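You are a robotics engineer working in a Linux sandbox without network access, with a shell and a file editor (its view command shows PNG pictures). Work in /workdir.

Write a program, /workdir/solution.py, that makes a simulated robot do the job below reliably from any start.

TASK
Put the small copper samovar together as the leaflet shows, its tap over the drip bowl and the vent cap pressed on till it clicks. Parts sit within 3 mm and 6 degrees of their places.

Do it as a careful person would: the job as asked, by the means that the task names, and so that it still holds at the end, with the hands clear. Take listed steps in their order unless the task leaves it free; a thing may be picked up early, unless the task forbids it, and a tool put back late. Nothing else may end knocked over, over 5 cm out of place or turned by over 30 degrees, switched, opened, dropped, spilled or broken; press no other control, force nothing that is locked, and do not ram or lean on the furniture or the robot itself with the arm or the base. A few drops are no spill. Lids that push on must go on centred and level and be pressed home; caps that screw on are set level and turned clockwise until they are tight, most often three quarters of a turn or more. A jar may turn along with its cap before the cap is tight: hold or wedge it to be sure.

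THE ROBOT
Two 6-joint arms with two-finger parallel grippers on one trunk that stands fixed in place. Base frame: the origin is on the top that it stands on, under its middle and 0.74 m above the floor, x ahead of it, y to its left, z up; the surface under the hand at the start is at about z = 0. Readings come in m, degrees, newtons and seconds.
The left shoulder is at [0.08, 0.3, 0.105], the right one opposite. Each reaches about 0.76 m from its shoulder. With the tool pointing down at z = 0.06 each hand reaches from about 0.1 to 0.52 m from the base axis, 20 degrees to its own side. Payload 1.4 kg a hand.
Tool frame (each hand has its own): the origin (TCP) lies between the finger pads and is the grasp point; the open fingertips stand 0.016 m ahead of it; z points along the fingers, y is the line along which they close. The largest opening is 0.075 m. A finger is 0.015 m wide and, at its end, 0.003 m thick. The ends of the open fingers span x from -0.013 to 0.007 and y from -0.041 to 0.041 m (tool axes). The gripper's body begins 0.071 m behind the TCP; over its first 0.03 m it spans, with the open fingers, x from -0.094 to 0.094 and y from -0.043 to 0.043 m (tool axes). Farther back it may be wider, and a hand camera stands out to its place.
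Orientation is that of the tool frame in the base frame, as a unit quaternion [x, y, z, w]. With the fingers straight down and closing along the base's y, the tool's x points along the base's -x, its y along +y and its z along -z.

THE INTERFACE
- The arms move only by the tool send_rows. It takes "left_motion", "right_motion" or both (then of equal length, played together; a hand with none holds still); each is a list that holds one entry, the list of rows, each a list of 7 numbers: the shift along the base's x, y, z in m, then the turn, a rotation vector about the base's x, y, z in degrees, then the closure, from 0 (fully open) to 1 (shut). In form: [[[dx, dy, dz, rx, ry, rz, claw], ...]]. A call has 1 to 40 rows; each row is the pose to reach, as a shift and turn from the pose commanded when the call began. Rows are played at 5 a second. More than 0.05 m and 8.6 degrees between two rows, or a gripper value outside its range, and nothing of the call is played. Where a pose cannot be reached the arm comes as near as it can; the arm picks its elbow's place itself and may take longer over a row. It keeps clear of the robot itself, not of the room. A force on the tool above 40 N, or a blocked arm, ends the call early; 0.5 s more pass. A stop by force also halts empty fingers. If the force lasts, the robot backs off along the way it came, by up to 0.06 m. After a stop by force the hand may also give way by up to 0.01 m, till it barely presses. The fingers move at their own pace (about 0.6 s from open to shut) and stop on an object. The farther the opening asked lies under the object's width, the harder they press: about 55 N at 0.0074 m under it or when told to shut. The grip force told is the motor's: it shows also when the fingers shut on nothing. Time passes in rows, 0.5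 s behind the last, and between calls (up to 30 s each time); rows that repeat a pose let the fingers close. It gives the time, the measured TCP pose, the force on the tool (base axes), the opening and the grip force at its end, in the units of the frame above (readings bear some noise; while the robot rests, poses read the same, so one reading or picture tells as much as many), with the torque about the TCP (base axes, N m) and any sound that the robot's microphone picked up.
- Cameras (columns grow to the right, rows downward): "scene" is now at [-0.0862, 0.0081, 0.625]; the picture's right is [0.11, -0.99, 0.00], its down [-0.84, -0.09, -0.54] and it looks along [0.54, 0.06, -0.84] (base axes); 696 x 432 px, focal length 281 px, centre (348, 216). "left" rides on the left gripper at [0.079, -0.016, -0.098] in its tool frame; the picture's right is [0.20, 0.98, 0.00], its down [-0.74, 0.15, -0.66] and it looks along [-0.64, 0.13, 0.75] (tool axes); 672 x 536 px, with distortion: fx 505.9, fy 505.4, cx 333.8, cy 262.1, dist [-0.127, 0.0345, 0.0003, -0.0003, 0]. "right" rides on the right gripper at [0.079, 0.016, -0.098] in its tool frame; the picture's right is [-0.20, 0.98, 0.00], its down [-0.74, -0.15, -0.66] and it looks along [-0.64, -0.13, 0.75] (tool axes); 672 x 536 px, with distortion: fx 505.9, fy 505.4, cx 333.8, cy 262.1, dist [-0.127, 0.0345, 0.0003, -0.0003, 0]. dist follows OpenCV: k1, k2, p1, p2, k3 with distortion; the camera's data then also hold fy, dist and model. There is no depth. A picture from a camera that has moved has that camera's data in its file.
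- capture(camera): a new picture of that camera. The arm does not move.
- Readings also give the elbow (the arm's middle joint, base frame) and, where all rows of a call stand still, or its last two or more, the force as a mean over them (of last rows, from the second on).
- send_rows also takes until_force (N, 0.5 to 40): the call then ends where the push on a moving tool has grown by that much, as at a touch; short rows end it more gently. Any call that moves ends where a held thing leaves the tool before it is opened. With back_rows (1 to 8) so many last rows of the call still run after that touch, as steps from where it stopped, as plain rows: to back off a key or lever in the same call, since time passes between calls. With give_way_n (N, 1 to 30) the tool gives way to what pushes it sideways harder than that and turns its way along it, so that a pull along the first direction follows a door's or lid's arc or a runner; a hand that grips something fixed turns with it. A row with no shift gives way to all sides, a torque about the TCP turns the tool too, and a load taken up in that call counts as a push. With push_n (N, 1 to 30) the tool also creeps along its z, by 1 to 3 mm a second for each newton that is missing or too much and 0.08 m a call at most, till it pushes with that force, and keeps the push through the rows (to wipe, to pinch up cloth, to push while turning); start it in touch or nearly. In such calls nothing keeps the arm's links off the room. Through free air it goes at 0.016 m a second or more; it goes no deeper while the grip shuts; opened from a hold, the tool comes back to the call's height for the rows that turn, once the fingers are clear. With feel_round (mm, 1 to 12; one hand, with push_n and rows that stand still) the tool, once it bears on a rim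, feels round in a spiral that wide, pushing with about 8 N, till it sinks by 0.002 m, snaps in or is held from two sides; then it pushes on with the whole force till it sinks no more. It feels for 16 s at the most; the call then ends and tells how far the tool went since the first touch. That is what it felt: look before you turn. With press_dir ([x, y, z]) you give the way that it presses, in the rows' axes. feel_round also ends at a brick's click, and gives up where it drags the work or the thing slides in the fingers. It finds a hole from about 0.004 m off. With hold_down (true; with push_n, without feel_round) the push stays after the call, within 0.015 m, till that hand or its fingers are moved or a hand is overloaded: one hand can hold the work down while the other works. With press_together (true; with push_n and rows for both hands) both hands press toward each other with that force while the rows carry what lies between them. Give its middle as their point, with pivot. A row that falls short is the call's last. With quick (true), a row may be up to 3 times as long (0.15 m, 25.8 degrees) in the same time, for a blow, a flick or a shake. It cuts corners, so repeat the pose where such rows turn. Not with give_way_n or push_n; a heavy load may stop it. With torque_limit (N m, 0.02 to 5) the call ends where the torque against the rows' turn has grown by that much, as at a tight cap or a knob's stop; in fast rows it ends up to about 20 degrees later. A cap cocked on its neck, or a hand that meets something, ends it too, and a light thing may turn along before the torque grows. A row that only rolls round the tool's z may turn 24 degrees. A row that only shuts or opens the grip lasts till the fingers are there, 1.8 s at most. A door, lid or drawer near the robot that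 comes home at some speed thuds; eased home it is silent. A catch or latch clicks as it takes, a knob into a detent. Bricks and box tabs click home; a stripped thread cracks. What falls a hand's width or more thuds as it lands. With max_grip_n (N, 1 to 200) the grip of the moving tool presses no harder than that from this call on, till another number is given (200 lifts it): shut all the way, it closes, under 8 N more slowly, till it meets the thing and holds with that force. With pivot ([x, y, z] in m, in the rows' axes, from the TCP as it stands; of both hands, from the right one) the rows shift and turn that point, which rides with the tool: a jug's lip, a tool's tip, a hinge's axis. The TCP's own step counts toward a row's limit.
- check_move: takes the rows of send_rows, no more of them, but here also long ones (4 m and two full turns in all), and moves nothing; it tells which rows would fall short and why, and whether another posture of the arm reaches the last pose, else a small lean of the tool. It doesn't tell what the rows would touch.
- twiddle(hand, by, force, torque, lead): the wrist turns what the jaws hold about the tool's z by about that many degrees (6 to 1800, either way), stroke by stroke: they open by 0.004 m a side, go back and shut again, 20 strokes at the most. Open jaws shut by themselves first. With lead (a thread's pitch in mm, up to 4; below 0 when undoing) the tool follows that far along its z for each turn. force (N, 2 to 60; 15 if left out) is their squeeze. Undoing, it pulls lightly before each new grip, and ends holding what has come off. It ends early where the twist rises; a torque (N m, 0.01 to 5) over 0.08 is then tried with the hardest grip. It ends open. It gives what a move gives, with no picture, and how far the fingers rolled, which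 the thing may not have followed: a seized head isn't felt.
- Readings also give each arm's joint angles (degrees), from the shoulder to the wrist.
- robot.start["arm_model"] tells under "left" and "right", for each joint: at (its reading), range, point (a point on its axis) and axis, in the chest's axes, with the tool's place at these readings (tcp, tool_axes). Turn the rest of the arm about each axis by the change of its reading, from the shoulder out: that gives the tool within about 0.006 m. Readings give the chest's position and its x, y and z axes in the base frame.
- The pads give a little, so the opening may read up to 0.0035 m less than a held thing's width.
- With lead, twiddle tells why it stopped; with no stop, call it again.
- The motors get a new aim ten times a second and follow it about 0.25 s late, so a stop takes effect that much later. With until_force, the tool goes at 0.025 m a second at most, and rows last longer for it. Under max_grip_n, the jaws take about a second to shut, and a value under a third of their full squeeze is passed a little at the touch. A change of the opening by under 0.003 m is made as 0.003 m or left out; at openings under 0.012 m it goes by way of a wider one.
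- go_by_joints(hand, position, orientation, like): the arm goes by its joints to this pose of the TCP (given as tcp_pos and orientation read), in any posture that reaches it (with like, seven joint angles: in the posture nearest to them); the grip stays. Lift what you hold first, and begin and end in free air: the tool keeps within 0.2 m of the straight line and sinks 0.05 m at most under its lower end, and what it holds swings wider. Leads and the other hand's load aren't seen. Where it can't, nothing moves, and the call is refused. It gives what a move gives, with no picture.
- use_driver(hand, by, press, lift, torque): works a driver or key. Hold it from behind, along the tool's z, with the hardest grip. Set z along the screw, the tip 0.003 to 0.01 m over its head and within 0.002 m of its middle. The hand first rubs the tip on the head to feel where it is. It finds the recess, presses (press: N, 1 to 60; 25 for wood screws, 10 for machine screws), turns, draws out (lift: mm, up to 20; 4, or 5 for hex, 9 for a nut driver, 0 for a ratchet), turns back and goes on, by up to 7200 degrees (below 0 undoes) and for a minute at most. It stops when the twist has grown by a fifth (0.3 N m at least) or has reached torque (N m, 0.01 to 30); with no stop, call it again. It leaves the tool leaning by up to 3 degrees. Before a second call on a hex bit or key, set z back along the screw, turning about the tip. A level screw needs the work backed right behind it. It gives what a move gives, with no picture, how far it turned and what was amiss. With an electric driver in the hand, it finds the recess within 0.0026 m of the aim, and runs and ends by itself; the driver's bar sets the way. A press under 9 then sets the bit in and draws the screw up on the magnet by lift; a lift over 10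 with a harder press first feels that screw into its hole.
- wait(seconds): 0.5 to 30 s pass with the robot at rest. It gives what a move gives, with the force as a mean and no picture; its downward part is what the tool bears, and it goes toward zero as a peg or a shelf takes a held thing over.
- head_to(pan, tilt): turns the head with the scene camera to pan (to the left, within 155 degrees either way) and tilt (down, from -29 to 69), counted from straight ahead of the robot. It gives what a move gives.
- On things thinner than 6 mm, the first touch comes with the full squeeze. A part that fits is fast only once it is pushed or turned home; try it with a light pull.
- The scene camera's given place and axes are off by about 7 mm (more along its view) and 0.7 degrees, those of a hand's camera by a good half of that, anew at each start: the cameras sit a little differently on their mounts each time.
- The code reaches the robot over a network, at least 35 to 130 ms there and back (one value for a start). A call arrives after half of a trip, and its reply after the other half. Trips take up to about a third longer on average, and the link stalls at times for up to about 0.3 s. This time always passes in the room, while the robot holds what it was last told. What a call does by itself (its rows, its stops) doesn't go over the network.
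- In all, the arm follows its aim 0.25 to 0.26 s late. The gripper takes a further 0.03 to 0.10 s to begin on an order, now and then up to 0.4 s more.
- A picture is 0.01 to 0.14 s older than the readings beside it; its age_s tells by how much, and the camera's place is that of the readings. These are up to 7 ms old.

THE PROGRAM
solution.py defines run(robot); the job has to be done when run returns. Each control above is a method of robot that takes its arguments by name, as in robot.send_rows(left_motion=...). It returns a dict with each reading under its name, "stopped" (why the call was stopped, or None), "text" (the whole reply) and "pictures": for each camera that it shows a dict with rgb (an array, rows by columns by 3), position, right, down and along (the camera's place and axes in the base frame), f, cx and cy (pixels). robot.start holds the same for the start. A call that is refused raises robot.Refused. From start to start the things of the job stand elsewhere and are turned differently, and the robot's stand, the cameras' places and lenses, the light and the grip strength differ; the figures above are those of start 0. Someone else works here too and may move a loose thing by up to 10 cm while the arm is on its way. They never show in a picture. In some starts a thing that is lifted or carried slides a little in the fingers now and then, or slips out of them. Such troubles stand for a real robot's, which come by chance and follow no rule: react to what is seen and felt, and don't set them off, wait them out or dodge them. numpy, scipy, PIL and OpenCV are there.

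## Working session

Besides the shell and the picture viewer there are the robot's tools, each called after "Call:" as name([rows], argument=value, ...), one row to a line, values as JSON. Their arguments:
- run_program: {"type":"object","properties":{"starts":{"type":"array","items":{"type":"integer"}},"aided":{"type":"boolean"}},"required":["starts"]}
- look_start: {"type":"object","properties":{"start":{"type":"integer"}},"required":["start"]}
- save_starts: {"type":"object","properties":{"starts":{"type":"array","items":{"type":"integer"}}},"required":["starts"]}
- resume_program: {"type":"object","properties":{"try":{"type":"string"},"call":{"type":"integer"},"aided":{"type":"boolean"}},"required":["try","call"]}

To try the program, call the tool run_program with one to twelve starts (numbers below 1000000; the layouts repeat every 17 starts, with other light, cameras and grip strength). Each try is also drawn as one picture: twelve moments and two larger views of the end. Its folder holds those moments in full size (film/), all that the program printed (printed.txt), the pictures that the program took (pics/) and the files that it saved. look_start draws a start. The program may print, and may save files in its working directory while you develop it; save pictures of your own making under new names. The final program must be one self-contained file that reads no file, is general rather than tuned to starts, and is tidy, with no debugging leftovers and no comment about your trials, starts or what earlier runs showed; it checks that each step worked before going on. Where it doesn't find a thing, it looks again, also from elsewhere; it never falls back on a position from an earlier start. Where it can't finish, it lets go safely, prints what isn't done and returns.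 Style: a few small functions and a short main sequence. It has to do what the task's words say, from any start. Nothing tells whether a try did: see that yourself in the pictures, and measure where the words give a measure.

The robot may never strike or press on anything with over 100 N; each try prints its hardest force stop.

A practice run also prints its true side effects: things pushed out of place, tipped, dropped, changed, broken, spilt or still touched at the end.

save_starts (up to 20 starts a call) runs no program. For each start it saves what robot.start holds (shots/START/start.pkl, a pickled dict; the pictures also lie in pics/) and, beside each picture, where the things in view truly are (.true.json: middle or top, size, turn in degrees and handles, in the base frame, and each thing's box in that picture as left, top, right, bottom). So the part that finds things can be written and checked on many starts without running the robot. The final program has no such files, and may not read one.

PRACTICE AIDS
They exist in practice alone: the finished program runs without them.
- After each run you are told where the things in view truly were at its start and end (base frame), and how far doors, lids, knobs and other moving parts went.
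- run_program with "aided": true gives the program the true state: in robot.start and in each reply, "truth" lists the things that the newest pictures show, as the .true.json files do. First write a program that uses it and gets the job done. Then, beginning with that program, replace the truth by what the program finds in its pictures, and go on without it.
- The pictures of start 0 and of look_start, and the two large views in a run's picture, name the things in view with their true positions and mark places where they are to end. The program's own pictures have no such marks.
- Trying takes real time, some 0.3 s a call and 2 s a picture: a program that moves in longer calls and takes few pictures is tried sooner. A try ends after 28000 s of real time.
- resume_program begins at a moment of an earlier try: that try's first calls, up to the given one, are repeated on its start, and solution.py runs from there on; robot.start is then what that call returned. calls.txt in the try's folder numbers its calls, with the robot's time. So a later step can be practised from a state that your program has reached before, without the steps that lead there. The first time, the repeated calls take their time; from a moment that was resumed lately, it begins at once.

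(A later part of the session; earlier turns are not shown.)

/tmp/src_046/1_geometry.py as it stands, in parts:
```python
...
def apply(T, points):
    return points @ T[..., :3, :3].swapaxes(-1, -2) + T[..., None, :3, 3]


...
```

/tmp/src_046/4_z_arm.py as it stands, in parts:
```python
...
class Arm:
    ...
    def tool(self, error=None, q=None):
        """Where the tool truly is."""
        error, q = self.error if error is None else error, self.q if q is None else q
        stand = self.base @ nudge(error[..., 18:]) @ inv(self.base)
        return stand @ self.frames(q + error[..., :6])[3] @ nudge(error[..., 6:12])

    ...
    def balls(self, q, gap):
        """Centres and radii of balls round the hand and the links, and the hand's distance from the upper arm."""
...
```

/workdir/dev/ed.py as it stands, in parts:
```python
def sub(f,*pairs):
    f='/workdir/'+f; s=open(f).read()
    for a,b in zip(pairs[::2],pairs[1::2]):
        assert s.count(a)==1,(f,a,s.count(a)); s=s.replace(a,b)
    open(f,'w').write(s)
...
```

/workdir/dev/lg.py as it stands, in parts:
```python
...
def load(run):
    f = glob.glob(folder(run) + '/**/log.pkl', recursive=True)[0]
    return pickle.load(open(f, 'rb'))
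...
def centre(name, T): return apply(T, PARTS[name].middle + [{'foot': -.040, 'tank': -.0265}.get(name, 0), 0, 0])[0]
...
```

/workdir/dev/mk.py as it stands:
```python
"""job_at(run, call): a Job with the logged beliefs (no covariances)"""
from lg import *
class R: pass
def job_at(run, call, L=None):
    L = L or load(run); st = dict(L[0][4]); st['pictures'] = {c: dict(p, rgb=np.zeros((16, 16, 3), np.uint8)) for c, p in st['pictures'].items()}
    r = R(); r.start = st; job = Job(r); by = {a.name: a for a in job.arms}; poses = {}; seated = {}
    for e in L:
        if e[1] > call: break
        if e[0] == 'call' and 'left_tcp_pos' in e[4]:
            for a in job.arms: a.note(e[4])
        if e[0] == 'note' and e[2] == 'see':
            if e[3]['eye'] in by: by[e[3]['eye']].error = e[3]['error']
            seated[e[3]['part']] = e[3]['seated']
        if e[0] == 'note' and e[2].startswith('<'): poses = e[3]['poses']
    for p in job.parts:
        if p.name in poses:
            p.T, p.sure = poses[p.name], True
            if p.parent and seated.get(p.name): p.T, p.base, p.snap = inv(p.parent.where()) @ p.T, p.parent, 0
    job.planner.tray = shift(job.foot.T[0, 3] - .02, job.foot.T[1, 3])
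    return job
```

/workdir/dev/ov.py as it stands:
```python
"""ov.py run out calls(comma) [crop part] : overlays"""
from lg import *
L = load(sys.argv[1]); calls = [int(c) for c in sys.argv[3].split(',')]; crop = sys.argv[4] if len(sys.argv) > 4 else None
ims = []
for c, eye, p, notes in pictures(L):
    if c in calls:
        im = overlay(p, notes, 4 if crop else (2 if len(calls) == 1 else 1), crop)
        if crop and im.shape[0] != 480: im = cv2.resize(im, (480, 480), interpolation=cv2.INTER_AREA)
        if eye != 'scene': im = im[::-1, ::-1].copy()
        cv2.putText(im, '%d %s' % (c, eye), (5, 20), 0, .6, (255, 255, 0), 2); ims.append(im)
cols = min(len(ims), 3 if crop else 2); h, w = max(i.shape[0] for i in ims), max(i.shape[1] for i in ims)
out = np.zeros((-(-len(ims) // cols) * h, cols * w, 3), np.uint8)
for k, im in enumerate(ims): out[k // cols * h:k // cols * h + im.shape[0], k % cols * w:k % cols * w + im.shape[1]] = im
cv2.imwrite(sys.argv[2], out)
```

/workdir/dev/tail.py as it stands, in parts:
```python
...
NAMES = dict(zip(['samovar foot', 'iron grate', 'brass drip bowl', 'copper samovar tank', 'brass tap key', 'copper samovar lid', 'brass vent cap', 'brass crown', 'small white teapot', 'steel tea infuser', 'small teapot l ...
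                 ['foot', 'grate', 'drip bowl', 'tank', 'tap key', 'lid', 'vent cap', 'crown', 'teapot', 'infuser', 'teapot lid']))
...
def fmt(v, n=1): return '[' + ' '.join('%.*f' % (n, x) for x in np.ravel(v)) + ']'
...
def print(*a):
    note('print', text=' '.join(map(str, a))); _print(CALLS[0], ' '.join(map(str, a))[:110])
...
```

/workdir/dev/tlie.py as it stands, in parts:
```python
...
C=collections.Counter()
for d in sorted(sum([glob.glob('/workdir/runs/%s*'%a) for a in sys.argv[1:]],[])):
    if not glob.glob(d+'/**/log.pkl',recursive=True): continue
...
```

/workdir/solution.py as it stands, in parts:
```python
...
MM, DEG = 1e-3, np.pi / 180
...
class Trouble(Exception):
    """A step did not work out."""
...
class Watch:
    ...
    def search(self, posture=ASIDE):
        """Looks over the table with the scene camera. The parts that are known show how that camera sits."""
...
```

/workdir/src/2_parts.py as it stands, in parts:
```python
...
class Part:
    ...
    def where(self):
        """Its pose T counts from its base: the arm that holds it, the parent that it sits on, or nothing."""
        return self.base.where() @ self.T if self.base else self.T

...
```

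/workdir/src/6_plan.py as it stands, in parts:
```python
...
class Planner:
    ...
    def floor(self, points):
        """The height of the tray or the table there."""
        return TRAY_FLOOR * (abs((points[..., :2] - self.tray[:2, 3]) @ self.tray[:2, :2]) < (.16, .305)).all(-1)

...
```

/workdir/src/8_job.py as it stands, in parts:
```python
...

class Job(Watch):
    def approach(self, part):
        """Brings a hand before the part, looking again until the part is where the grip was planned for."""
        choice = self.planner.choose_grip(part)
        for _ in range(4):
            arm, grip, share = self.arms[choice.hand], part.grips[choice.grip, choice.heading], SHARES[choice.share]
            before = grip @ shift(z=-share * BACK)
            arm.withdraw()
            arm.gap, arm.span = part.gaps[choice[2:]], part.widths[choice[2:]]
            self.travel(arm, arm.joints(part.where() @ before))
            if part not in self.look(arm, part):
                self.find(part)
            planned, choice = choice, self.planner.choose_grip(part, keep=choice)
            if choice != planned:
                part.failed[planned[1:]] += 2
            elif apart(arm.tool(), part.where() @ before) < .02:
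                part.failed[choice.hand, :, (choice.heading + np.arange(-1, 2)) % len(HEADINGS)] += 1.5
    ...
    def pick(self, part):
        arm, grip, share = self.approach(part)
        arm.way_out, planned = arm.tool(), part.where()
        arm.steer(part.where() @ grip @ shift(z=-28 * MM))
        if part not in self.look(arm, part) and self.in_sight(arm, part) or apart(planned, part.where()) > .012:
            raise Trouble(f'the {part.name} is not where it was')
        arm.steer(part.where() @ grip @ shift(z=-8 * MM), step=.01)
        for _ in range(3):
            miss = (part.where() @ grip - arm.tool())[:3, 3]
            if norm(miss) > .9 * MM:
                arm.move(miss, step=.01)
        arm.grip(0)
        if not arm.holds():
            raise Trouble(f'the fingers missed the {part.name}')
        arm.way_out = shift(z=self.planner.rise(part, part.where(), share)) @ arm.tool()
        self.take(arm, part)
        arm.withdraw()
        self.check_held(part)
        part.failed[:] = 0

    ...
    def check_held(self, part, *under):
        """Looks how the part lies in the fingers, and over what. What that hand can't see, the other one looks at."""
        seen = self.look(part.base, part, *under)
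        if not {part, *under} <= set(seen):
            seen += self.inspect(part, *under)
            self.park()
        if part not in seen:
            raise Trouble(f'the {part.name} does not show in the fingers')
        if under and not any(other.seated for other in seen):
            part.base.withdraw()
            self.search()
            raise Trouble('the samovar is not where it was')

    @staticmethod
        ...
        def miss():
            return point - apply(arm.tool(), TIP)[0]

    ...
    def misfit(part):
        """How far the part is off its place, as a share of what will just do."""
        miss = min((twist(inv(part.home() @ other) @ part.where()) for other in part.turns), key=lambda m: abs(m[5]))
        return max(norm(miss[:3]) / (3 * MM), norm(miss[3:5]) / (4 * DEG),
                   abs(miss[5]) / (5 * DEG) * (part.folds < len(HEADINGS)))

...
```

```bash
cd /workdir/dev && export OMP_NUM_THREADS=1 && python3 lg.py 048_start2020 all 278 312 | grep -v "see . \(foot\|tank\|crown\|teapot\|tap\|vent\|drip\|grate\|infuser\)" | cut -c1-190 | head -70
```

```text
278  play l tool [293.4 233.4 181.7] lag [1.0 2.9 -0.9] [0.7 0.2 0.4] F [-1.1 -1.8 -3.3] open 37.6 
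279  see l lid  FAIL 0.00 inn [0.0 0.0 0.0] [-0 0 0]  e-t [-3.4 0.6 -0.9] tilt 0/0 yaw 0/0
279 >pick lid
281  play l tool [127.7 634.2 231.0] lag [-0.5 -2.0 -0.2] [-0.4 -0.2 -0.7] F [-2.5 -5.5 -6.2] open 37.6 
283  play r tool [439.1 -86.8 73.7] lag [-2.4 -1.2 0.4] [-0.5 0.7 -0.8] F [1.2 0.2 2.0] open 65.0 
284 facing {'margin': 20.6, 'yaw': 0}
284  see r lid  ok 0.73/0.74 inn [0.6 -0.1 0.3] [-0 -0 0]  e-t [-3.4 0.8 -0.9] tilt 0/0 yaw 0/0
285  play r tool [448.9 -59.3 48.6] lag [-2.4 -2.6 -0.5] [-0.5 0.4 0.2] F [-6.4 -2.9 0.6] open 65.0 
286  see r lid  FAIL 0.38/0.39 inn [-0.0 0.3 0.2] [-0 0 0]  e-t [-3.4 0.8 -0.9] tilt 0/0 yaw 0/0
286 print {'text': 'Trying again: the lid is not where it was.'}
287  play r tool [444.4 -82.9 72.3] lag [3.2 1.3 -0.3] [0.3 -0.4 -0.4] F [6.4 2.4 -0.2] open 65.0 
287 >pick lid
288 facing {'margin': 18.4, 'yaw': 0}
288  see r lid  ok 0.74/0.74 inn [0.6 -0.9 0.5] [-0 -0 0]  e-t [-3.7 0.5 -0.9] tilt 0/0 yaw 0/0
289  play r tool [441.7 -60.4 49.8] lag [-3.7 -0.8 -0.0] [0.1 0.5 0.4] F [-5.9 -2.2 -0.1] open 65.0 
290 facing {'margin': 20.1, 'yaw': 0}
290  see r lid  ok 0.44/0.46 inn [-0.5 0.5 -0.1] [0 0 -0]  e-t [-3.6 0.6 -0.9] tilt 0/0 yaw 0/0
291  play r tool [455.5 -51.7 41.5] lag [-0.8 -9.0 4.7] [-1.8 1.0 -1.8] F [-4.5 -5.9 21.4] open 65.0 
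292  play r tool [459.5 -40.4 36.1] lag [4.4 -11.9 9.3] [-2.7 -0.8 -2.6] F [-4.1 -4.7 30.9] open 65.0 
293  play r tool [458.3 -40.7 32.3] lag [8.4 -15.1 10.0] [-3.7 -1.8 -3.0] F [-0.9 -9.1 39.4] open 65.0 
294 STOPPED stopped in row 2 (right hand): the force on the tool passed its limit at 42 N (the readings are from after the stop); the commanded pose is now the measured one
294  play r tool [462.2 -41.0 40.8] lag [0.0 0.0 0.0] [-0.0 0.0 0.0] F [-4.4 -2.6 15.4] open 65.0 
294 print {'text': 'Trying again: stopped in row 2 (right hand): the force on the tool passed its limit at 42 N (the readings are from after the stop); the commanded pose is now the measured
295  play r tool [440.7 -81.7 61.9] lag [-2.2 0.8 -10.0] [-0.1 1.5 -0.1] F [-0.9 0.3 -2.9] open 65.0 
295 >pick lid
296 facing {'margin': 19.9, 'yaw': 0}
296  see r lid  ok 0.12/0.54 inn [7.2 1.2 0.2] [-0 -0 -1] MOVED e-t [-3.4 0.9 -0.9] tilt 0/0 yaw -0/-1
297  play r tool [443.4 -44.5 96.2] lag [-1.2 2.3 2.2] [1.0 -0.6 1.0] F [-7.0 -4.9 -3.7] open 65.0 
298 facing {'margin': 11.9, 'yaw': 0}
298  see r lid  ok 0.76/0.76 inn [-1.0 0.2 1.1] [0 -0 -0]  e-t [-3.5 0.9 -0.9] tilt 0/0 yaw -1/-1
299  play r tool [451.5 -41.1 58.8] lag [-3.3 -1.0 1.5] [0.4 0.5 1.2] F [-6.8 -5.7 -1.2] open 65.0 
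300 facing {'margin': 23.2, 'yaw': 0}
300  see r lid  ok 0.74/0.74 inn [-0.8 1.0 0.6] [-0 -0 -0]  e-t [-3.7 0.9 -0.9] tilt 0/0 yaw -1/-1
301  play r tool [457.9 -33.1 40.1] lag [-3.6 -1.1 1.0] [0.3 0.8 1.0] F [3.1 1.9 1.7] open 65.0 
302  play r tool [460.0 -31.0 34.0] lag [-3.9 -0.9 1.9] [0.4 0.7 1.1] F [-5.7 -4.4 -0.9] open 65.0 
303  play r tool [460.7 -31.2 33.2] lag [-3.5 -0.9 1.9] [0.3 0.7 1.0] F [-6.7 -4.8 0.4] open 65.0 
304  play r tool [460.6 -30.9 33.4] lag [-3.6 -0.6 2.1] [0.3 0.7 1.1] F [0.8 0.1 2.8] open 50.9 
304 >take right
305  play r tool [464.0 -29.5 85.8] lag [-0.2 0.8 0.5] [0.7 -0.0 1.0] F [-8.7 -5.9 -4.5] open 50.9 load [467.1 -26.5 58.4] tilt 0.9
306 facing {'margin': 15.4, 'yaw': 0}
306  see r lid HELD ok 0.71/0.71 inn [0.2 0.1 0.3] [-0 -0 -0]  e-t [-3.2 0.6 0.1] tilt 1/1 yaw -1/-1
306 >put lid
307  play r tool [350.8 -339.7 88.9] lag [-4.6 0.2 1.7] [0.4 0.7 1.0] F [4.5 0.3 0.6] open 50.9 load [354.5 -339.5 61.6] tilt 0.8
307 >line_up lid
308 facing {'margin': 20.5, 'yaw': 0}
308  see r lid HELD ok 0.69/0.69 inn [0.1 0.0 -0.1] [0 -0 0]  e-t [-2.4 -0.9 1.3] tilt 1/1 yaw -44/-44
309  play r tool [353.7 -339.0 41.0] lag [-6.2 1.2 2.5] [0.6 0.4 0.9] F [-0.3 0.1 1.3] open 50.9 load [357.9 -339.0 13.8] tilt 0.3
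310 facing {'margin': 21.2, 'yaw': 0}
310  see r lid HELD ok 0.69/0.69 inn [0.0 0.0 0.0] [0 0 0]  e-t [-2.2 0.0 1.0] tilt 0/0 yaw -45/-45
311  play r tool [354.5 -339.9 33.1] lag [-7.1 1.2 1.3] [0.6 0.7 1.1] F [-5.4 0.6 -1.5] open 50.9 load [358.4 -340.0 5.8] tilt 0.4
312  play r tool [356.2 -341.0 31.9] lag [-6.3 0.1 2.9] [0.5 0.6 0.9] F [-1.8 0.1 1.3] open 50.9 load [360.1 -341.1 4.6] tilt 0.3
```

```bash
cd /workdir/dev && export OMP_NUM_THREADS=1 && python3 ov.py 048_start2020 /tmp/o.png 284,286,290,296 && cat > t2.py <<'E'
from mk import *
L=load('048_start2020')
for call in (290,291,292,293):
    job=job_at('048_start2020',call,L); P=job.planner; arm=job.arms[1]
    T=arm.tool(); print(call,fmt(T[:3,3]*1e3),'z',fmt(T[:3,2],2),'x',fmt(T[:3,0],2))
    c,r,_=arm.balls(arm.q,arm.opening)
    for p in job.parts:
        if p.T is None: continue
        d=cKDTree(apply(p.where(),p.cloud)).query(c)[0]-r
        if d.min()<.015: print('   ',p.name,fmt(p.where()[:3,3]*1e3,0),'%.1f'%(d.min()*1e3),'ball',fmt(apply(inv(T),c[d.argmin()])*1e3,0),r[d.argmin()])
    d=c[:,2]-r-P.floor(c); print('    floor %.1f'%(d.min()*1e3),fmt(apply(inv(T),c[d.argmin()])*1e3,0))
for e in L:
    if e[0]=='call' and e[1] in (284,296,298):
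        print(e[1],[(t['name'],t['centre']) for t in e[4].get('truth') or []])
E
python3 t2.py
```

```text
290 [442.7 -61.0 50.1] z [0.18 0.74 -0.65] x [-0.17 -0.62 -0.76]
    lid [457 -29 6] 13.5 ball [5 -34 14] 0.0013499999999999999
    floor 21.2 [82 16 -103]
291 [455.5 -51.7 41.5] z [0.22 0.71 -0.67] x [-0.19 -0.64 -0.75]
    lid [457 -29 6] 4.0 ball [1 34 14] 0.0013499999999999999
    crown [467 -149 6] 13.0 ball [82 16 -103] 0.027
    floor 15.8 [82 16 -103]
292 [459.5 -40.4 36.1] z [0.25 0.70 -0.67] x [-0.18 -0.65 -0.74]
    lid [457 -29 6] 0.2 ball [5 34 14] 0.0013499999999999999
    crown [467 -149 6] 7.0 ball [82 16 -103] 0.027
    floor 10.7 [82 16 -103]
293 [458.3 -40.7 32.3] z [0.27 0.69 -0.68] x [-0.17 -0.66 -0.73]
    lid [457 -29 6] 0.4 ball [5 34 14] 0.0013499999999999999
    crown [467 -149 6] 9.1 ball [82 16 -103] 0.027
    floor 7.9 [82 16 -103]
284 [('iron grate', [0.398, 0.111, 0.04]), ('brass drip bowl', [0.291, 0.111, 0.024]), ('copper samovar tank', [0.373, 0.11, 0.104]), ('brass tap key', [0.315, 0.11, 0.094]), ('copper samovar lid', [0.46, -0.03, 0.02]), ('brass crown', [0.408, -0.158, 0.024]), ('small white teapot', [0.345, -0.105, 0.034]), ('steel tea infuser', [0.185, 0.146, 0.02]), ('small teapot lid', [0.45, -0.271, 0.013]), ('brass vent cap', [0.163, -0.06, 0.009]), ('samovar foot', [0.36, 0.11, 0.028]), ('green tray', [0.38, 0.11, 0.01]), ('samovar leaflet', [0.699, 0.114, 0.193]), ('brass weight of 500 g', [0.25, 0.9, 0.039])]
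296 [('iron grate', [0.398, 0.111, 0.04]), ('brass drip bowl', [0.291, 0.111, 0.024]), ('copper samovar tank', [0.373, 0.11, 0.104]), ('brass tap key', [0.315, 0.11, 0.094]), ('copper samovar lid', [0.467, -0.029, 0.02]), ('brass crown', [0.416, -0.148, 0.024]), ('small white teapot', [0.345, -0.105, 0.034]), ('steel tea infuser', [0.185, 0.146, 0.02]), ('small teapot lid', [0.45, -0.271, 0.013]), ('brass vent cap', [0.163, -0.06, 0.009]), ('samovar foot', [0.36, 0.11, 0.028]), ('green tray', [0.38, 0.111, 0.01]), ('samovar leaflet', [0.699, 0.114, 0.193]), ('brass weight of 500 g', [0.25, 0.9, 0.039])]
298 [('iron grate', [0.398, 0.111, 0.04]), ('brass drip bowl', [0.291, 0.111, 0.024]), ('copper samovar tank', [0.373, 0.11, 0.104]), ('brass tap key', [0.315, 0.11, 0.094]), ('copper samovar lid', [0.467, -0.029, 0.02]), ('brass crown', [0.416, -0.148, 0.024]), ('small white teapot', [0.345, -0.105, 0.034]), ('steel tea infuser', [0.185, 0.146, 0.02]), ('small teapot lid', [0.45, -0.271, 0.013]), ('brass vent cap', [0.163, -0.06, 0.009]), ('samovar foot', [0.36, 0.11, 0.028]), ('green tray', [0.38, 0.111, 0.01]), ('samovar leaflet', [0.699, 0.114, 0.193])]
```

View /tmp/o.png

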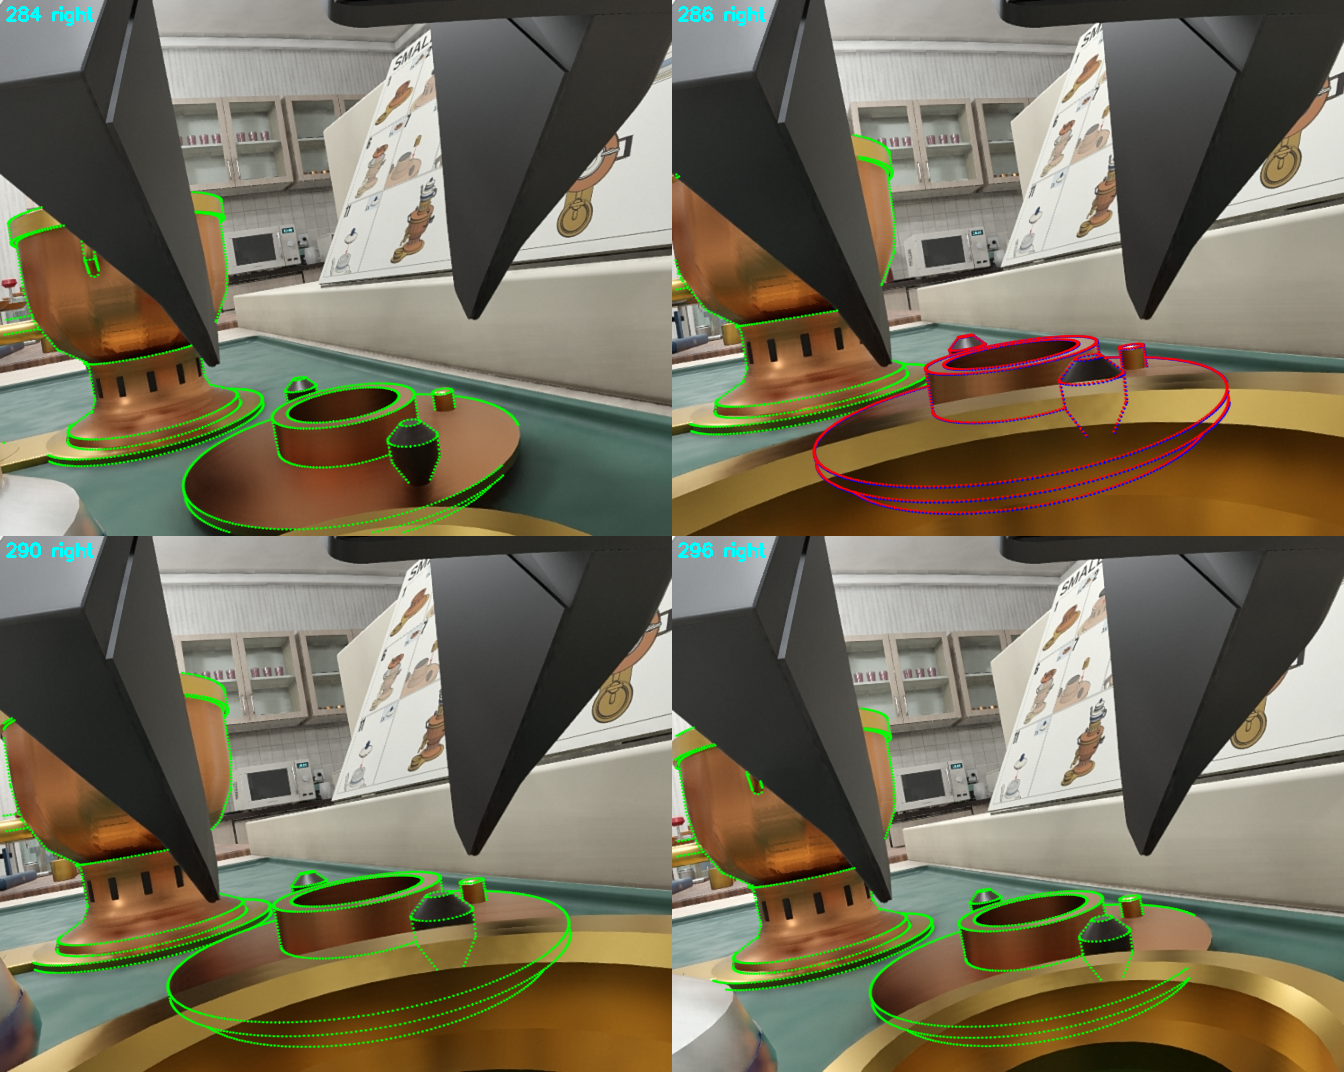

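```bash
cd /workdir/dev && export OMP_NUM_THREADS=1 && cat > moves.py <<'E'
"""parts moved by someone else: when, what the program was after, when it noticed"""
from lg import *
for d in sorted(sum([glob.glob('/workdir/runs/%s*'%a) for a in sys.argv[1:]],[])):
    if not glob.glob(d+'/**/log.pkl',recursive=True): continue
    L=load(d); last={}; touched={}; cur=None; picks=[]
    for i,e in enumerate(L):
        if e[0]=='note' and e[2]=='>pick': cur=e[3]['part']; picks.append((e[1],cur))
        if e[0]=='note' and e[2]=='>take': touched[cur]=1
        if e[0]=='call':
            for t in e[4].get('truth') or []:
                n=NAMES.get(t['name'])
                if not n: continue
                if n in last and n not in touched and (m:=norm(np.subtract(t['centre'],last[n][1])[:2]))>.02:
                    seen=[x[1] for x in L[i:] if x[0]=='note' and x[2]=='see' and x[3]['part']==n and x[3]['ok'] and norm((centre(n,x[3]['where'])-t['centre'])[:2])<.012]
                    between=[x[3]['part'] for x in L[i:] if x[0]=='note' and x[2]=='>pick' and (not seen or x[1]<seen[0])]
                    print(d[-13:],n,'%.0f mm'%(m*1e3),'between calls',last[n][0],e[1],'picks then',[p for c,p in picks if c>=last[n][0]-3] or cur,'noticed',seen[:1],'picks before that',between)
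                last[n]=e[1],t['centre']
E
timeout 570 python3 moves.py 040 041 042 043 045 046 047 048
```

```text
040_start1021 crown 68 mm between calls 266 267 picks then ['crown'] noticed [285] picks before that []
041_start1024 teapot lid 64 mm between calls 378 379 picks then ['teapot lid'] noticed [397] picks before that []
041_start1026 crown 81 mm between calls 243 244 picks then ['crown'] noticed [261] picks before that []
041_start1035 vent cap 90 mm between calls 300 301 picks then ['vent cap'] noticed [319] picks before that []
043_start2003 infuser 76 mm between calls 336 337 picks then ['infuser'] noticed [] picks before that ['infuser', 'teapot lid', 'teapot lid']
043_start2015 infuser 98 mm between calls 319 320 picks then ['infuser'] noticed [339] picks before that []
043_start2019 drip bowl 78 mm between calls 81 82 picks then ['drip bowl'] noticed [102] picks before that []
045_start3011 crown 85 mm between calls 232 233 picks then ['crown'] noticed [251] picks before that []
048_start2020 crown 57 mm between calls 282 283 picks then ['lid'] noticed [394] picks before that ['lid', 'lid', 'lid', 'vent cap']
048_start2028 drip bowl 72 mm between calls 96 97 picks then ['drip bowl'] noticed [116] picks before that []
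048_start2031 teapot 78 mm between calls 348 349 picks then ['teapot'] noticed [367] picks before that []
```

```bash
cd /workdir/dev && export OMP_NUM_THREADS=1 && python3 lg.py 048_start2020 all 362 440 | grep -v "see . \(foot\|tank\|crown\|teapot\|tap\|drip\|grate\|infuser\)\|facing" | cut -c1-190 | head -90
```

```text
362  see l vent cap HELD ok 0.65/0.65 inn [0.8 -0.4 -0.4] [-0 1 -0]  e-t [-4.4 0.0 0.1] tilt 0/0
362 >put vent cap
363  play l tool [431.4 109.3 183.8] lag [0.3 -2.8 1.3] [-0.7 -0.1 -1.3] F [-7.4 4.6 -5.7] open 14.2 load [436.6 107.4 162.4] tilt 0.8
363 >line_up vent cap
364  see l lid  ok 0.66/0.67 inn [1.2 -1.7 0.1] [-0 0 -0]  e-t [-5.7 0.7 -0.6] tilt 0/0 yaw -0/0
364  see l vent cap HELD ok 0.66/0.66 inn [0.9 -0.2 -0.6] [-0 0 -0]  e-t [-6.8 0.2 -0.5] tilt 1/1
365  play l tool [428.0 112.8 175.1] lag [-2.9 -1.3 0.4] [-0.1 0.8 -1.4] F [-5.3 4.0 -3.4] open 14.2 load [433.0 111.5 153.4] tilt 1.1
366  see l lid  ok 0.64/0.64 inn [-0.3 0.0 -0.4] [0 0 -0]  e-t [-5.8 0.7 -0.7] tilt 0/0 yaw -0/0
366  see l vent cap HELD ok 0.59/0.58 inn [0.7 -0.2 -0.5] [-0 0 -0]  e-t [-6.5 0.3 -0.5] tilt 1/0
367  play l tool [431.1 112.0 167.5] lag [-3.0 -0.6 -2.1] [0.3 1.3 -1.3] F [8.3 -3.1 3.6] open 14.2 load [436.2 110.7 145.8] tilt 1.0
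368  play l tool [431.9 111.5 167.2] lag [-2.6 -0.2 -0.7] [0.2 1.0 -1.3] F [1.8 -0.4 1.3] open 14.2 load [437.2 110.0 145.5] tilt 0.6
369  play l tool [432.1 111.1 165.6] lag [-1.8 -0.3 -0.9] [0.3 1.1 -1.3] F [5.7 -3.1 3.3] open 14.2 load [437.3 109.7 143.9] tilt 0.8
370  play l tool [431.4 110.6 164.2] lag [-1.8 -0.8 -2.3] [0.3 1.2 -1.3] F [8.2 -2.7 3.9] open 14.2 load [436.6 109.3 142.5] tilt 0.9
371  play l tool [431.4 110.7 159.3] lag [-1.8 -1.0 -2.2] [0.3 1.2 -1.3] F [7.0 -3.7 4.1] open 14.2 load [436.6 109.3 137.7] tilt 0.9
372  play l tool [431.9 111.1 158.3] lag [-1.3 -0.8 -1.2] [0.3 1.1 -1.3] F [7.1 -4.2 4.5] open 14.2 load [437.1 109.8 136.6] tilt 0.8
373  play l tool [431.6 110.9 157.7] lag [-1.3 -1.1 0.3] [0.1 0.8 -1.2] F [6.1 -2.3 6.0] open 14.2 load [437.0 109.4 136.1] tilt 0.4
373 >let_go left
374  play l tool [430.4 111.1 156.3] lag [-2.5 -0.9 -1.1] [0.2 0.9 -1.3] F [5.8 -2.9 3.0] open 25.2 
375  play l tool [413.1 113.5 221.1] lag [0.9 -3.3 1.8] [-0.6 -0.2 -1.2] F [-5.9 4.4 -5.6] open 25.2 
375 >verify left
376  see l vent cap  ok 0.58/0.67 inn [-2.0 -0.3 0.2] [1 5 -0] MOVED e-t [-6.7 0.1 -0.1] tilt 5/0
376 >inspect vent cap
377  play l tool [419.3 147.2 235.5] lag [0.3 -0.2 -1.4] [0.2 0.4 -0.1] F [1.2 -0.2 0.3] open 25.2 
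378  see l vent cap  ok 0.52/0.53 inn [0.3 0.2 1.3] [-0 -2 0]  e-t [-6.2 0.1 0.0] tilt 4/0
378 print {'text': 'Trying again: the vent cap does not sit on its place.'}
378 >find crown
378 >inspect crown
379  play l tool [387.4 -64.8 156.9] lag [-1.8 -1.0 -0.0] [0.2 0.4 -1.2] F [-7.0 6.1 -4.3] open 25.2 
382  play l tool [465.1 -94.3 134.4] lag [-0.8 -2.4 3.0] [-0.3 -0.3 -0.0] F [-7.9 8.4 -4.5] open 25.2 
385  play l tool [128.5 630.8 231.4] lag [0.4 -3.8 0.0] [-0.7 -0.2 -1.2] F [-0.2 -1.2 -2.4] open 25.2 
386  play r tool [386.0 -232.5 153.6] lag [-5.4 0.1 2.0] [0.0 0.3 -0.3] F [-4.6 1.0 -0.1] open 61.7 
388  play r tool [348.2 -111.4 142.4] lag [-5.5 -1.1 -0.8] [-0.5 0.3 1.0] F [1.2 0.6 0.2] open 61.7 
389 >search None
391  play r tool [114.9 -647.6 239.4] lag [-3.2 -3.1 3.3] [-0.8 -0.5 -0.1] F [-0.5 5.7 -5.8] open 61.7 
392  see s lid  ok 0.56/0.55 inn [0.6 -0.3 0.1] [-0 0 -0]  e-t [-4.8 0.4 -0.6] tilt 0/0 yaw -0/0
392 >inspect crown
393  play r tool [348.8 -226.9 191.8] lag [-0.1 -2.6 0.7] [0.1 -0.6 0.6] F [2.0 -0.5 0.3] open 61.7 
394 >pick vent cap
395  play r tool [118.2 -640.7 235.3] lag [-0.7 3.7 -0.8] [0.8 -1.0 0.3] F [-0.6 3.2 -2.7] open 61.7 
397  play l tool [396.9 106.3 214.1] lag [-4.7 -2.1 -0.0] [0.2 0.8 -1.4] F [-5.4 4.5 -4.0] open 28.3 
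398  see l lid  ok 0.61 inn [1.2 0.8 -0.2] [-0 -0 0]  e-t [-4.4 0.5 -0.6] tilt 0/0 yaw 0/0
398  see l vent cap  ok 0.54/0.54 inn [-0.1 0.4 -0.2] [-0 0 0]  e-t [-6.5 0.2 0.4] tilt 4/0
399  play l tool [417.6 109.7 181.9] lag [-5.0 -1.2 0.8] [0.1 0.9 -1.0] F [1.2 -2.5 2.3] open 28.3 
400  see l lid  ok 0.66 inn [0.3 0.3 -0.3] [-0 -0 0]  e-t [-4.3 0.5 -0.7] tilt 0/0 yaw 0/0
400  see l vent cap  ok 0.53/0.54 inn [0.0 -0.1 0.1] [-1 -1 -0]  e-t [-6.5 0.2 0.4] tilt 3/0
401  play l tool [429.0 110.1 163.5] lag [-2.7 -0.1 1.2] [-0.2 0.7 -0.0] F [1.0 -1.3 3.2] open 28.3 
402  play l tool [429.9 108.2 157.2] lag [-3.1 -1.0 2.6] [-0.2 0.5 -0.3] F [-1.5 1.4 2.7] open 28.3 
403  play l tool [431.2 109.0 154.8] lag [-2.2 -1.1 1.5] [-0.2 0.5 -0.1] F [-0.5 -1.1 2.3] open 28.3 
404  play l tool [431.0 108.7 154.9] lag [-1.5 -1.5 0.5] [-0.2 0.4 -0.1] F [-0.8 -0.7 0.7] open 28.3 
405  play l tool [431.3 108.3 155.5] lag [-1.2 -1.9 1.1] [-0.3 0.4 -0.2] F [-5.2 3.8 -0.7] open 14.2 
405 >take left
406  play l tool [433.6 107.3 180.7] lag [1.0 -2.9 1.5] [-0.7 -0.2 -0.3] F [-3.9 1.8 -2.8] open 14.2 load [438.5 107.3 161.7] tilt 2.8
407  see l vent cap HELD ok 0.58/0.59 inn [2.8 -0.0 -0.3] [-0 -2 -0]  e-t [-5.8 0.2 -0.1] tilt 2/1
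407 >put vent cap
408  play l tool [428.0 107.7 176.6] lag [-3.1 -1.8 -3.4] [-0.2 1.2 -0.5] F [6.5 -3.8 3.5] open 14.2 load [434.4 107.6 157.8] tilt 1.3
408 >line_up vent cap
409  see l lid  ok 0.63/0.64 inn [-0.2 -1.3 0.7] [0 -0 -0]  e-t [-4.3 0.3 -0.6] tilt 0/0 yaw -0/-1
409  see l vent cap HELD ok 0.51/0.51 inn [1.7 0.2 -0.7] [0 -1 0]  e-t [-6.0 -0.4 0.2] tilt 1/1
410  play l tool [431.2 109.3 172.8] lag [-2.7 -1.5 -3.7] [-0.2 1.3 -0.5] F [3.2 -2.2 0.7] open 14.2 load [438.3 109.3 153.9] tilt 0.1
411  see l lid  ok 0.63/0.63 inn [0.2 0.2 0.4] [0 -0 -0]  e-t [-4.3 0.2 -0.6] tilt 0/0 yaw -0/-1
411  see l vent cap HELD ok 0.46/0.46 inn [0.9 0.1 -0.4] [-0 -0 -0]  e-t [-5.7 0.2 0.6] tilt 0/2
412  play l tool [430.3 108.7 168.1] lag [-3.1 -1.8 -2.8] [-0.2 1.3 -0.9] F [6.9 -3.8 2.7] open 14.2 load [437.5 108.7 149.1] tilt 0.1
413  play l tool [431.3 108.1 163.3] lag [-2.6 -2.7 -2.6] [-0.2 1.1 -0.8] F [5.7 -3.7 3.9] open 14.2 load [438.5 108.2 144.3] tilt 0.1
414  play l tool [429.9 109.9 162.5] lag [-3.4 -1.7 -3.3] [-0.3 1.1 -0.6] F [4.6 -3.0 1.3] open 14.2 load [437.1 110.0 143.5] tilt 0.2
415  play l tool [430.1 109.8 162.5] lag [-3.9 -0.9 -3.3] [-0.3 1.1 -0.6] F [-0.4 1.1 -2.6] open 14.2 load [437.3 109.9 143.5] tilt 0.2
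416  play l tool [431.3 108.5 164.6] lag [-3.3 -1.4 -1.0] [-0.4 0.7 -0.8] F [-4.9 3.0 -3.6] open 14.2 load [438.7 108.5 145.8] tilt 0.7
417  play l tool [431.1 109.2 163.9] lag [-2.7 -1.3 -0.3] [-0.3 0.8 -0.8] F [3.1 -2.2 3.2] open 14.2 load [438.5 109.2 145.0] tilt 0.5
418  play l tool [430.7 109.0 158.4] lag [-2.8 -1.4 -0.9] [-0.2 1.1 -0.8] F [4.0 -2.0 3.1] open 14.4 load [438.0 109.1 139.4] tilt 0.1
419  play l tool [430.6 109.1 154.8] lag [-2.8 -1.3 -1.3] [-0.2 1.1 -0.8] F [5.3 -3.4 3.9] open 14.4 load [437.9 109.1 135.8] tilt 0.1
419 >let_go left
420  play l tool [431.3 108.9 154.4] lag [-2.2 -1.5 -1.6] [-0.4 1.0 -0.7] F [5.1 -2.7 3.4] open 25.4 
421  play l tool [403.5 107.0 211.3] lag [1.6 -3.0 -1.9] [-0.3 0.0 -1.3] F [1.7 -0.2 -3.0] open 25.4 
421 >verify left
422  see l vent cap  ok 0.55/0.57 inn [-0.5 -0.6 -0.8] [-0 1 -0]  e-t [-6.1 -0.5 0.1] tilt 0/0
422 >press vent cap
423  play l tool [413.3 109.6 227.8] lag [1.2 -1.6 0.9] [-0.4 -0.5 -0.1] F [-7.0 3.2 -5.7] open 0.0 
424  see l lid  ok 0.71/0.71 inn [0.2 0.7 0.0] [0 -0 -1]  e-t [-4.5 0.5 -0.6] tilt 0/0 yaw -1/-1
424  see l vent cap  ok 0.59/0.56 inn [0.5 0.9 -1.0] [-0 1 0]  e-t [-6.0 -0.1 -0.1] tilt 0/0
425  play l tool [435.1 111.0 185.2] lag [-3.2 1.0 2.7] [-0.2 0.4 -0.0] F [-1.3 -0.3 3.5] open 0.0 
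426  see l lid  ok 0.66/0.68 inn [0.1 0.6 -0.3] [-0 -0 0]  e-t [-4.3 0.4 -0.6] tilt 0/0 yaw -1/-1
426  see l vent cap  ok 0.55/0.55 inn [0.2 0.3 -0.5] [-0 1 0]  e-t [-5.9 0.1 -0.2] tilt 0/0
426 >push_down left
427  play l tool [440.0 108.3 170.6] lag [-3.2 0.5 0.0] [-0.0 0.7 0.0] F [-6.1 2.7 -2.9] open 0.0 
428  play l tool [440.8 107.9 169.1] lag [-2.4 -0.1 1.0] [-0.1 0.6 0.0] F [2.6 -1.9 6.0] open 0.0 
429  play l tool [441.0 107.8 168.7] lag [-1.7 -0.6 2.7] [-0.2 0.3 -0.0] F [4.3 -2.1 8.1] open 0.0 
430  play l tool [443.0 107.1 167.7] lag [0.9 -1.9 3.9] [-0.5 -0.3 -0.1] F [3.1 -3.0 8.9] open 0.0 
431  play l tool [440.1 107.6 167.7] lag [5.0 -4.4 7.6] [-1.1 -1.7 -0.1] F [3.8 -2.3 10.6] open 0.0 
432  play l tool [439.9 108.4 167.4] lag [9.8 -6.3 10.7] [-1.7 -3.0 0.1] F [-4.0 2.5 4.8] open 0.0 
433  play l tool [439.5 108.6 166.5] lag [14.3 -8.2 13.1] [-2.2 -4.3 0.0] F [2.8 -1.9 14.5] open 0.0 
434 SOUND ['heard: snap']
```

```bash
cd /workdir/dev && export OMP_NUM_THREADS=1 && cat > t3.py <<'E'
from lg import *
rows=[]
for d in sorted(sum([glob.glob('/workdir/runs/%s*'%a) for a in sys.argv[1:]],[])):
    if not glob.glob(d+'/**/log.pkl',recursive=True): continue
    L=[e for e in load(d) if e[0]=='note']
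    for i,e in enumerate(L):
        if e[2]=='>take':
            j=i-1; pl=[]
            while L[j][2]=='play': pl.append(L[j][3]['tool'][:3,3]); j-=1
            pl=pl[::-1]; m=[norm(p-pl[-1])*1e3 for p in pl[:-1]]+[0,0,0]
            rows.append(m[:3])
rows=np.array(rows); print(len(rows)); print(np.percentile(rows,[50,90,99,100],axis=0).round(1))
E
timeout 500 python3 t3.py 041 042 043 045 046 047 048
```

```text
550
[[ 8.5  1.1  0. ]
 [ 9.9  2.7  2.1]
 [11.7  4.7  5.9]
 [15.5  5.9 14.5]]
```

```bash
cd /workdir/dev && export OMP_NUM_THREADS=1 && python3 - <<'E'
from ed import *
sub('src/8_job.py',
"            raise Trouble(f'the {part.name} is not where it was')\n","            self.think_again(f'the {part.name} is not where it was')\n",
"""            miss = (part.where() @ grip - arm.tool())[:3, 3]
""","""            miss = (part.where() @ grip - arm.tool())[:3, 3]
            if norm(miss) > 18 * MM:
                self.think_again(f'something bars the way to the {part.name}')
""",
"""            self.search()
            raise Trouble('the samovar is not where it was')
""","""            self.think_again('the samovar is not where it was')
""",
"""class Job(Watch):
""","""class Job(Watch):
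    \"\"\"Takes one part after another to its place, and checks each step.\"\"\"

    def think_again(self, trouble):
        \"\"\"Something has moved, so the table is looked over before the next attempt.\"\"\"
        self.search()
        raise Trouble(trouble)

""",
"""        \"\"\"How far the part is off its place, as a share of what will just do.\"\"\"""",
"""        \"\"\"How far the part is off its place, as a share of what will just do. Pressing will take out some tilt.\"\"\"""",
"norm(miss[3:5]) / (4 * DEG),","norm(miss[3:5]) / ((12 if part.snap else 4) * DEG),")
E
cd .. && ./build.sh && awk 'length>120{print FILENAME": "FNR}' src/*.py; python3 dev/unused.py; sed -n 1,62p src/2_parts.py; tail -18 solution.py
```

```text
long samovar 29
long see 27
# ---------------------------------------------------------------- the samovar's parts

TRAY_FLOOR, WIDEST, TAKE, LET_GO = 6 * MM, 75 * MM, 13 * MM, 10 * MM
HEADINGS = np.arange(24) * 15 * DEG
TURNS = turn(Z, HEADINGS)


class Part:
    """A part's frame stands at the middle of its underside; on the finished samovar all x axes point to the back.

    Its mark is a patch of colour: a tint, a radius and a height. It sits at seat on its parent and first meets it
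    entry above that; from there it may still have to snap down. Its holds, the best first, give for a height of the
    fingertips its width there (for each of the HEADINGS, 0 where it can't be taken); from the side, the tips reach past
    its axis. It is the same after each 1 / folds of a turn. Lying lists how else it may rest, the likeliest way first,
    as a tilt and a turn about its axis in degrees. Its weight (N) is given if it makes an arm sag.
    """

    def __init__(self, name, solids, mark, parent=None, seat=(0, 0, 0), entry=0, holds=((0, 0),), reach=4,
                 folds=len(HEADINGS), lying=(), snap=0, weight=0):
        self.name, self.solids, self.parent, self.folds, self.weight = name, solids, parent, folds, weight
        self.mark, self.under = (mark[0], mark[1] * MM, mark[2] * MM), [parent, *parent.under] if parent else []
        self.seat, self.entry, self.snap, self.lying = np.array(seat) * MM, entry * MM, snap * MM, lying
        self.cloud, self.sparse = cloud(solids, 2.5 * MM), cloud(solids, 12 * MM)
        self.middle = np.array([0, 0, self.cloud[:, 2].max() / 2])
        self.radius = norm(self.cloud[:, :2], axis=1).max()
        self.turns = TURNS[::len(HEADINGS) // folds]
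        pitches = np.arange(-80, 151, 10) if lying else np.arange(-40, 71, 10)
        pitch, tip = (grid.ravel() for grid in np.meshgrid(pitches * DEG, [tip * MM for tip, _ in holds]))
        self.widths = np.repeat([np.resize(width, len(HEADINGS)) for _, width in holds], len(pitches), 0) * MM
        self.gaps = self.widths + TAKE
        beyond = reach * MM * abs(np.sin(pitch)) ** (4 if lying else 1)
        height = tip + 6 * MM * abs(np.sin(pitch)) + np.where(pitch < np.pi / 2, beyond, 4 * MM) * np.cos(pitch)
        grips = shift(z=height) @ turn(Y, np.pi - pitch)
        self.grips = TURNS @ grips[:, None] @ shift(z=beyond - 14 * MM)[:, None]
        self.awkward = np.minimum(((pitch - 15 * DEG) / (35 * DEG)) ** 2, 4) + (tip != tip[0])
        self.failed, self.doubt = np.zeros((2, *self.grips.shape[:2])), np.zeros((6, 6))
        self.T, self.base, self.decoys = None, None, []
        self.sure = self.missed = self.flat = self.fast = self.fell = False
        self.leans = np.r_[[shift()], self.tipped(13, 4)]
        self.rests = np.r_[self.leans, TURNS[1:12 * (folds == 2)]]
        self.sides = np.reshape([self.laid(*way) for way in lying], (-1, 4, 4))
        self.tumbles = np.vstack([*map(self.tipped, (30, 50, 70, 90), (3, 2, 2, 1))])

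    def tipped(self, degrees, step):
        """Tilts about its middle toward each step-th of the HEADINGS."""
        return pose(self.middle) @ TURNS[::step] @ turn(Y, degrees * DEG) @ inv(TURNS[::step]) @ pose(-self.middle)

    def laid(self, tilt, spin):
        """The poses in which it lies that way, toward each of the HEADINGS, with its middle over the origin."""
        T = turn(Y, tilt * DEG) @ turn(Z, spin * DEG) @ pose(-self.middle)
        return TURNS @ shift(z=-apply(T, self.cloud)[:, 2].min()) @ T

    def where(self):
        """Its pose T counts from its base: the arm that holds it, the parent that it sits on, or nothing."""
        return self.base.where() @ self.T if self.base else self.T

    def bounds(self):
        return apply(self.where(), self.middle)[0], self.radius

    @property
    def known(self):
        return self.T is not None and (not self.fast or self.parent.known)
            self.park()


def run(robot):
    job = Job(robot)
    try:
        job.get_ready()
        for _ in range(3 * len(job.parts)):
            if job.undone():
                job.put_on(job.undone()[0])
                if not job.undone():
                    job.look_over()
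                job.audit()
    except Trouble as trouble:
        print(f'Stopped: {trouble}.')
    job.finish()
    left = ', '.join(part.name for part in job.undone())
    print(f'Not in place: {left}.' if left else 'The samovar is put together.')
```

```bash
cd /workdir/dev && python3 - <<'E'
from ed import *
sub('src/2_parts.py',"""Lying lists how else it may rest, the likeliest way first,
    as a tilt and a turn about its axis in degrees. Its weight (N) is given if it makes an arm sag.""",
"""Lying lists how else it may lie, as a tilt and a turn about
    its axis in degrees; the first way serves to lay it down. Its weight (N) is given if it makes an arm sag.""")
E
cd .. && ./build.sh && awk 'length>120{print FILENAME": "FNR}' solution.py; grep -n "development\|pickle\|open(\|truth" solution.py; wc -l solution.py; ls -d runs/*start40[01]? 2>/dev/null
```

```text
1705 solution.py
```

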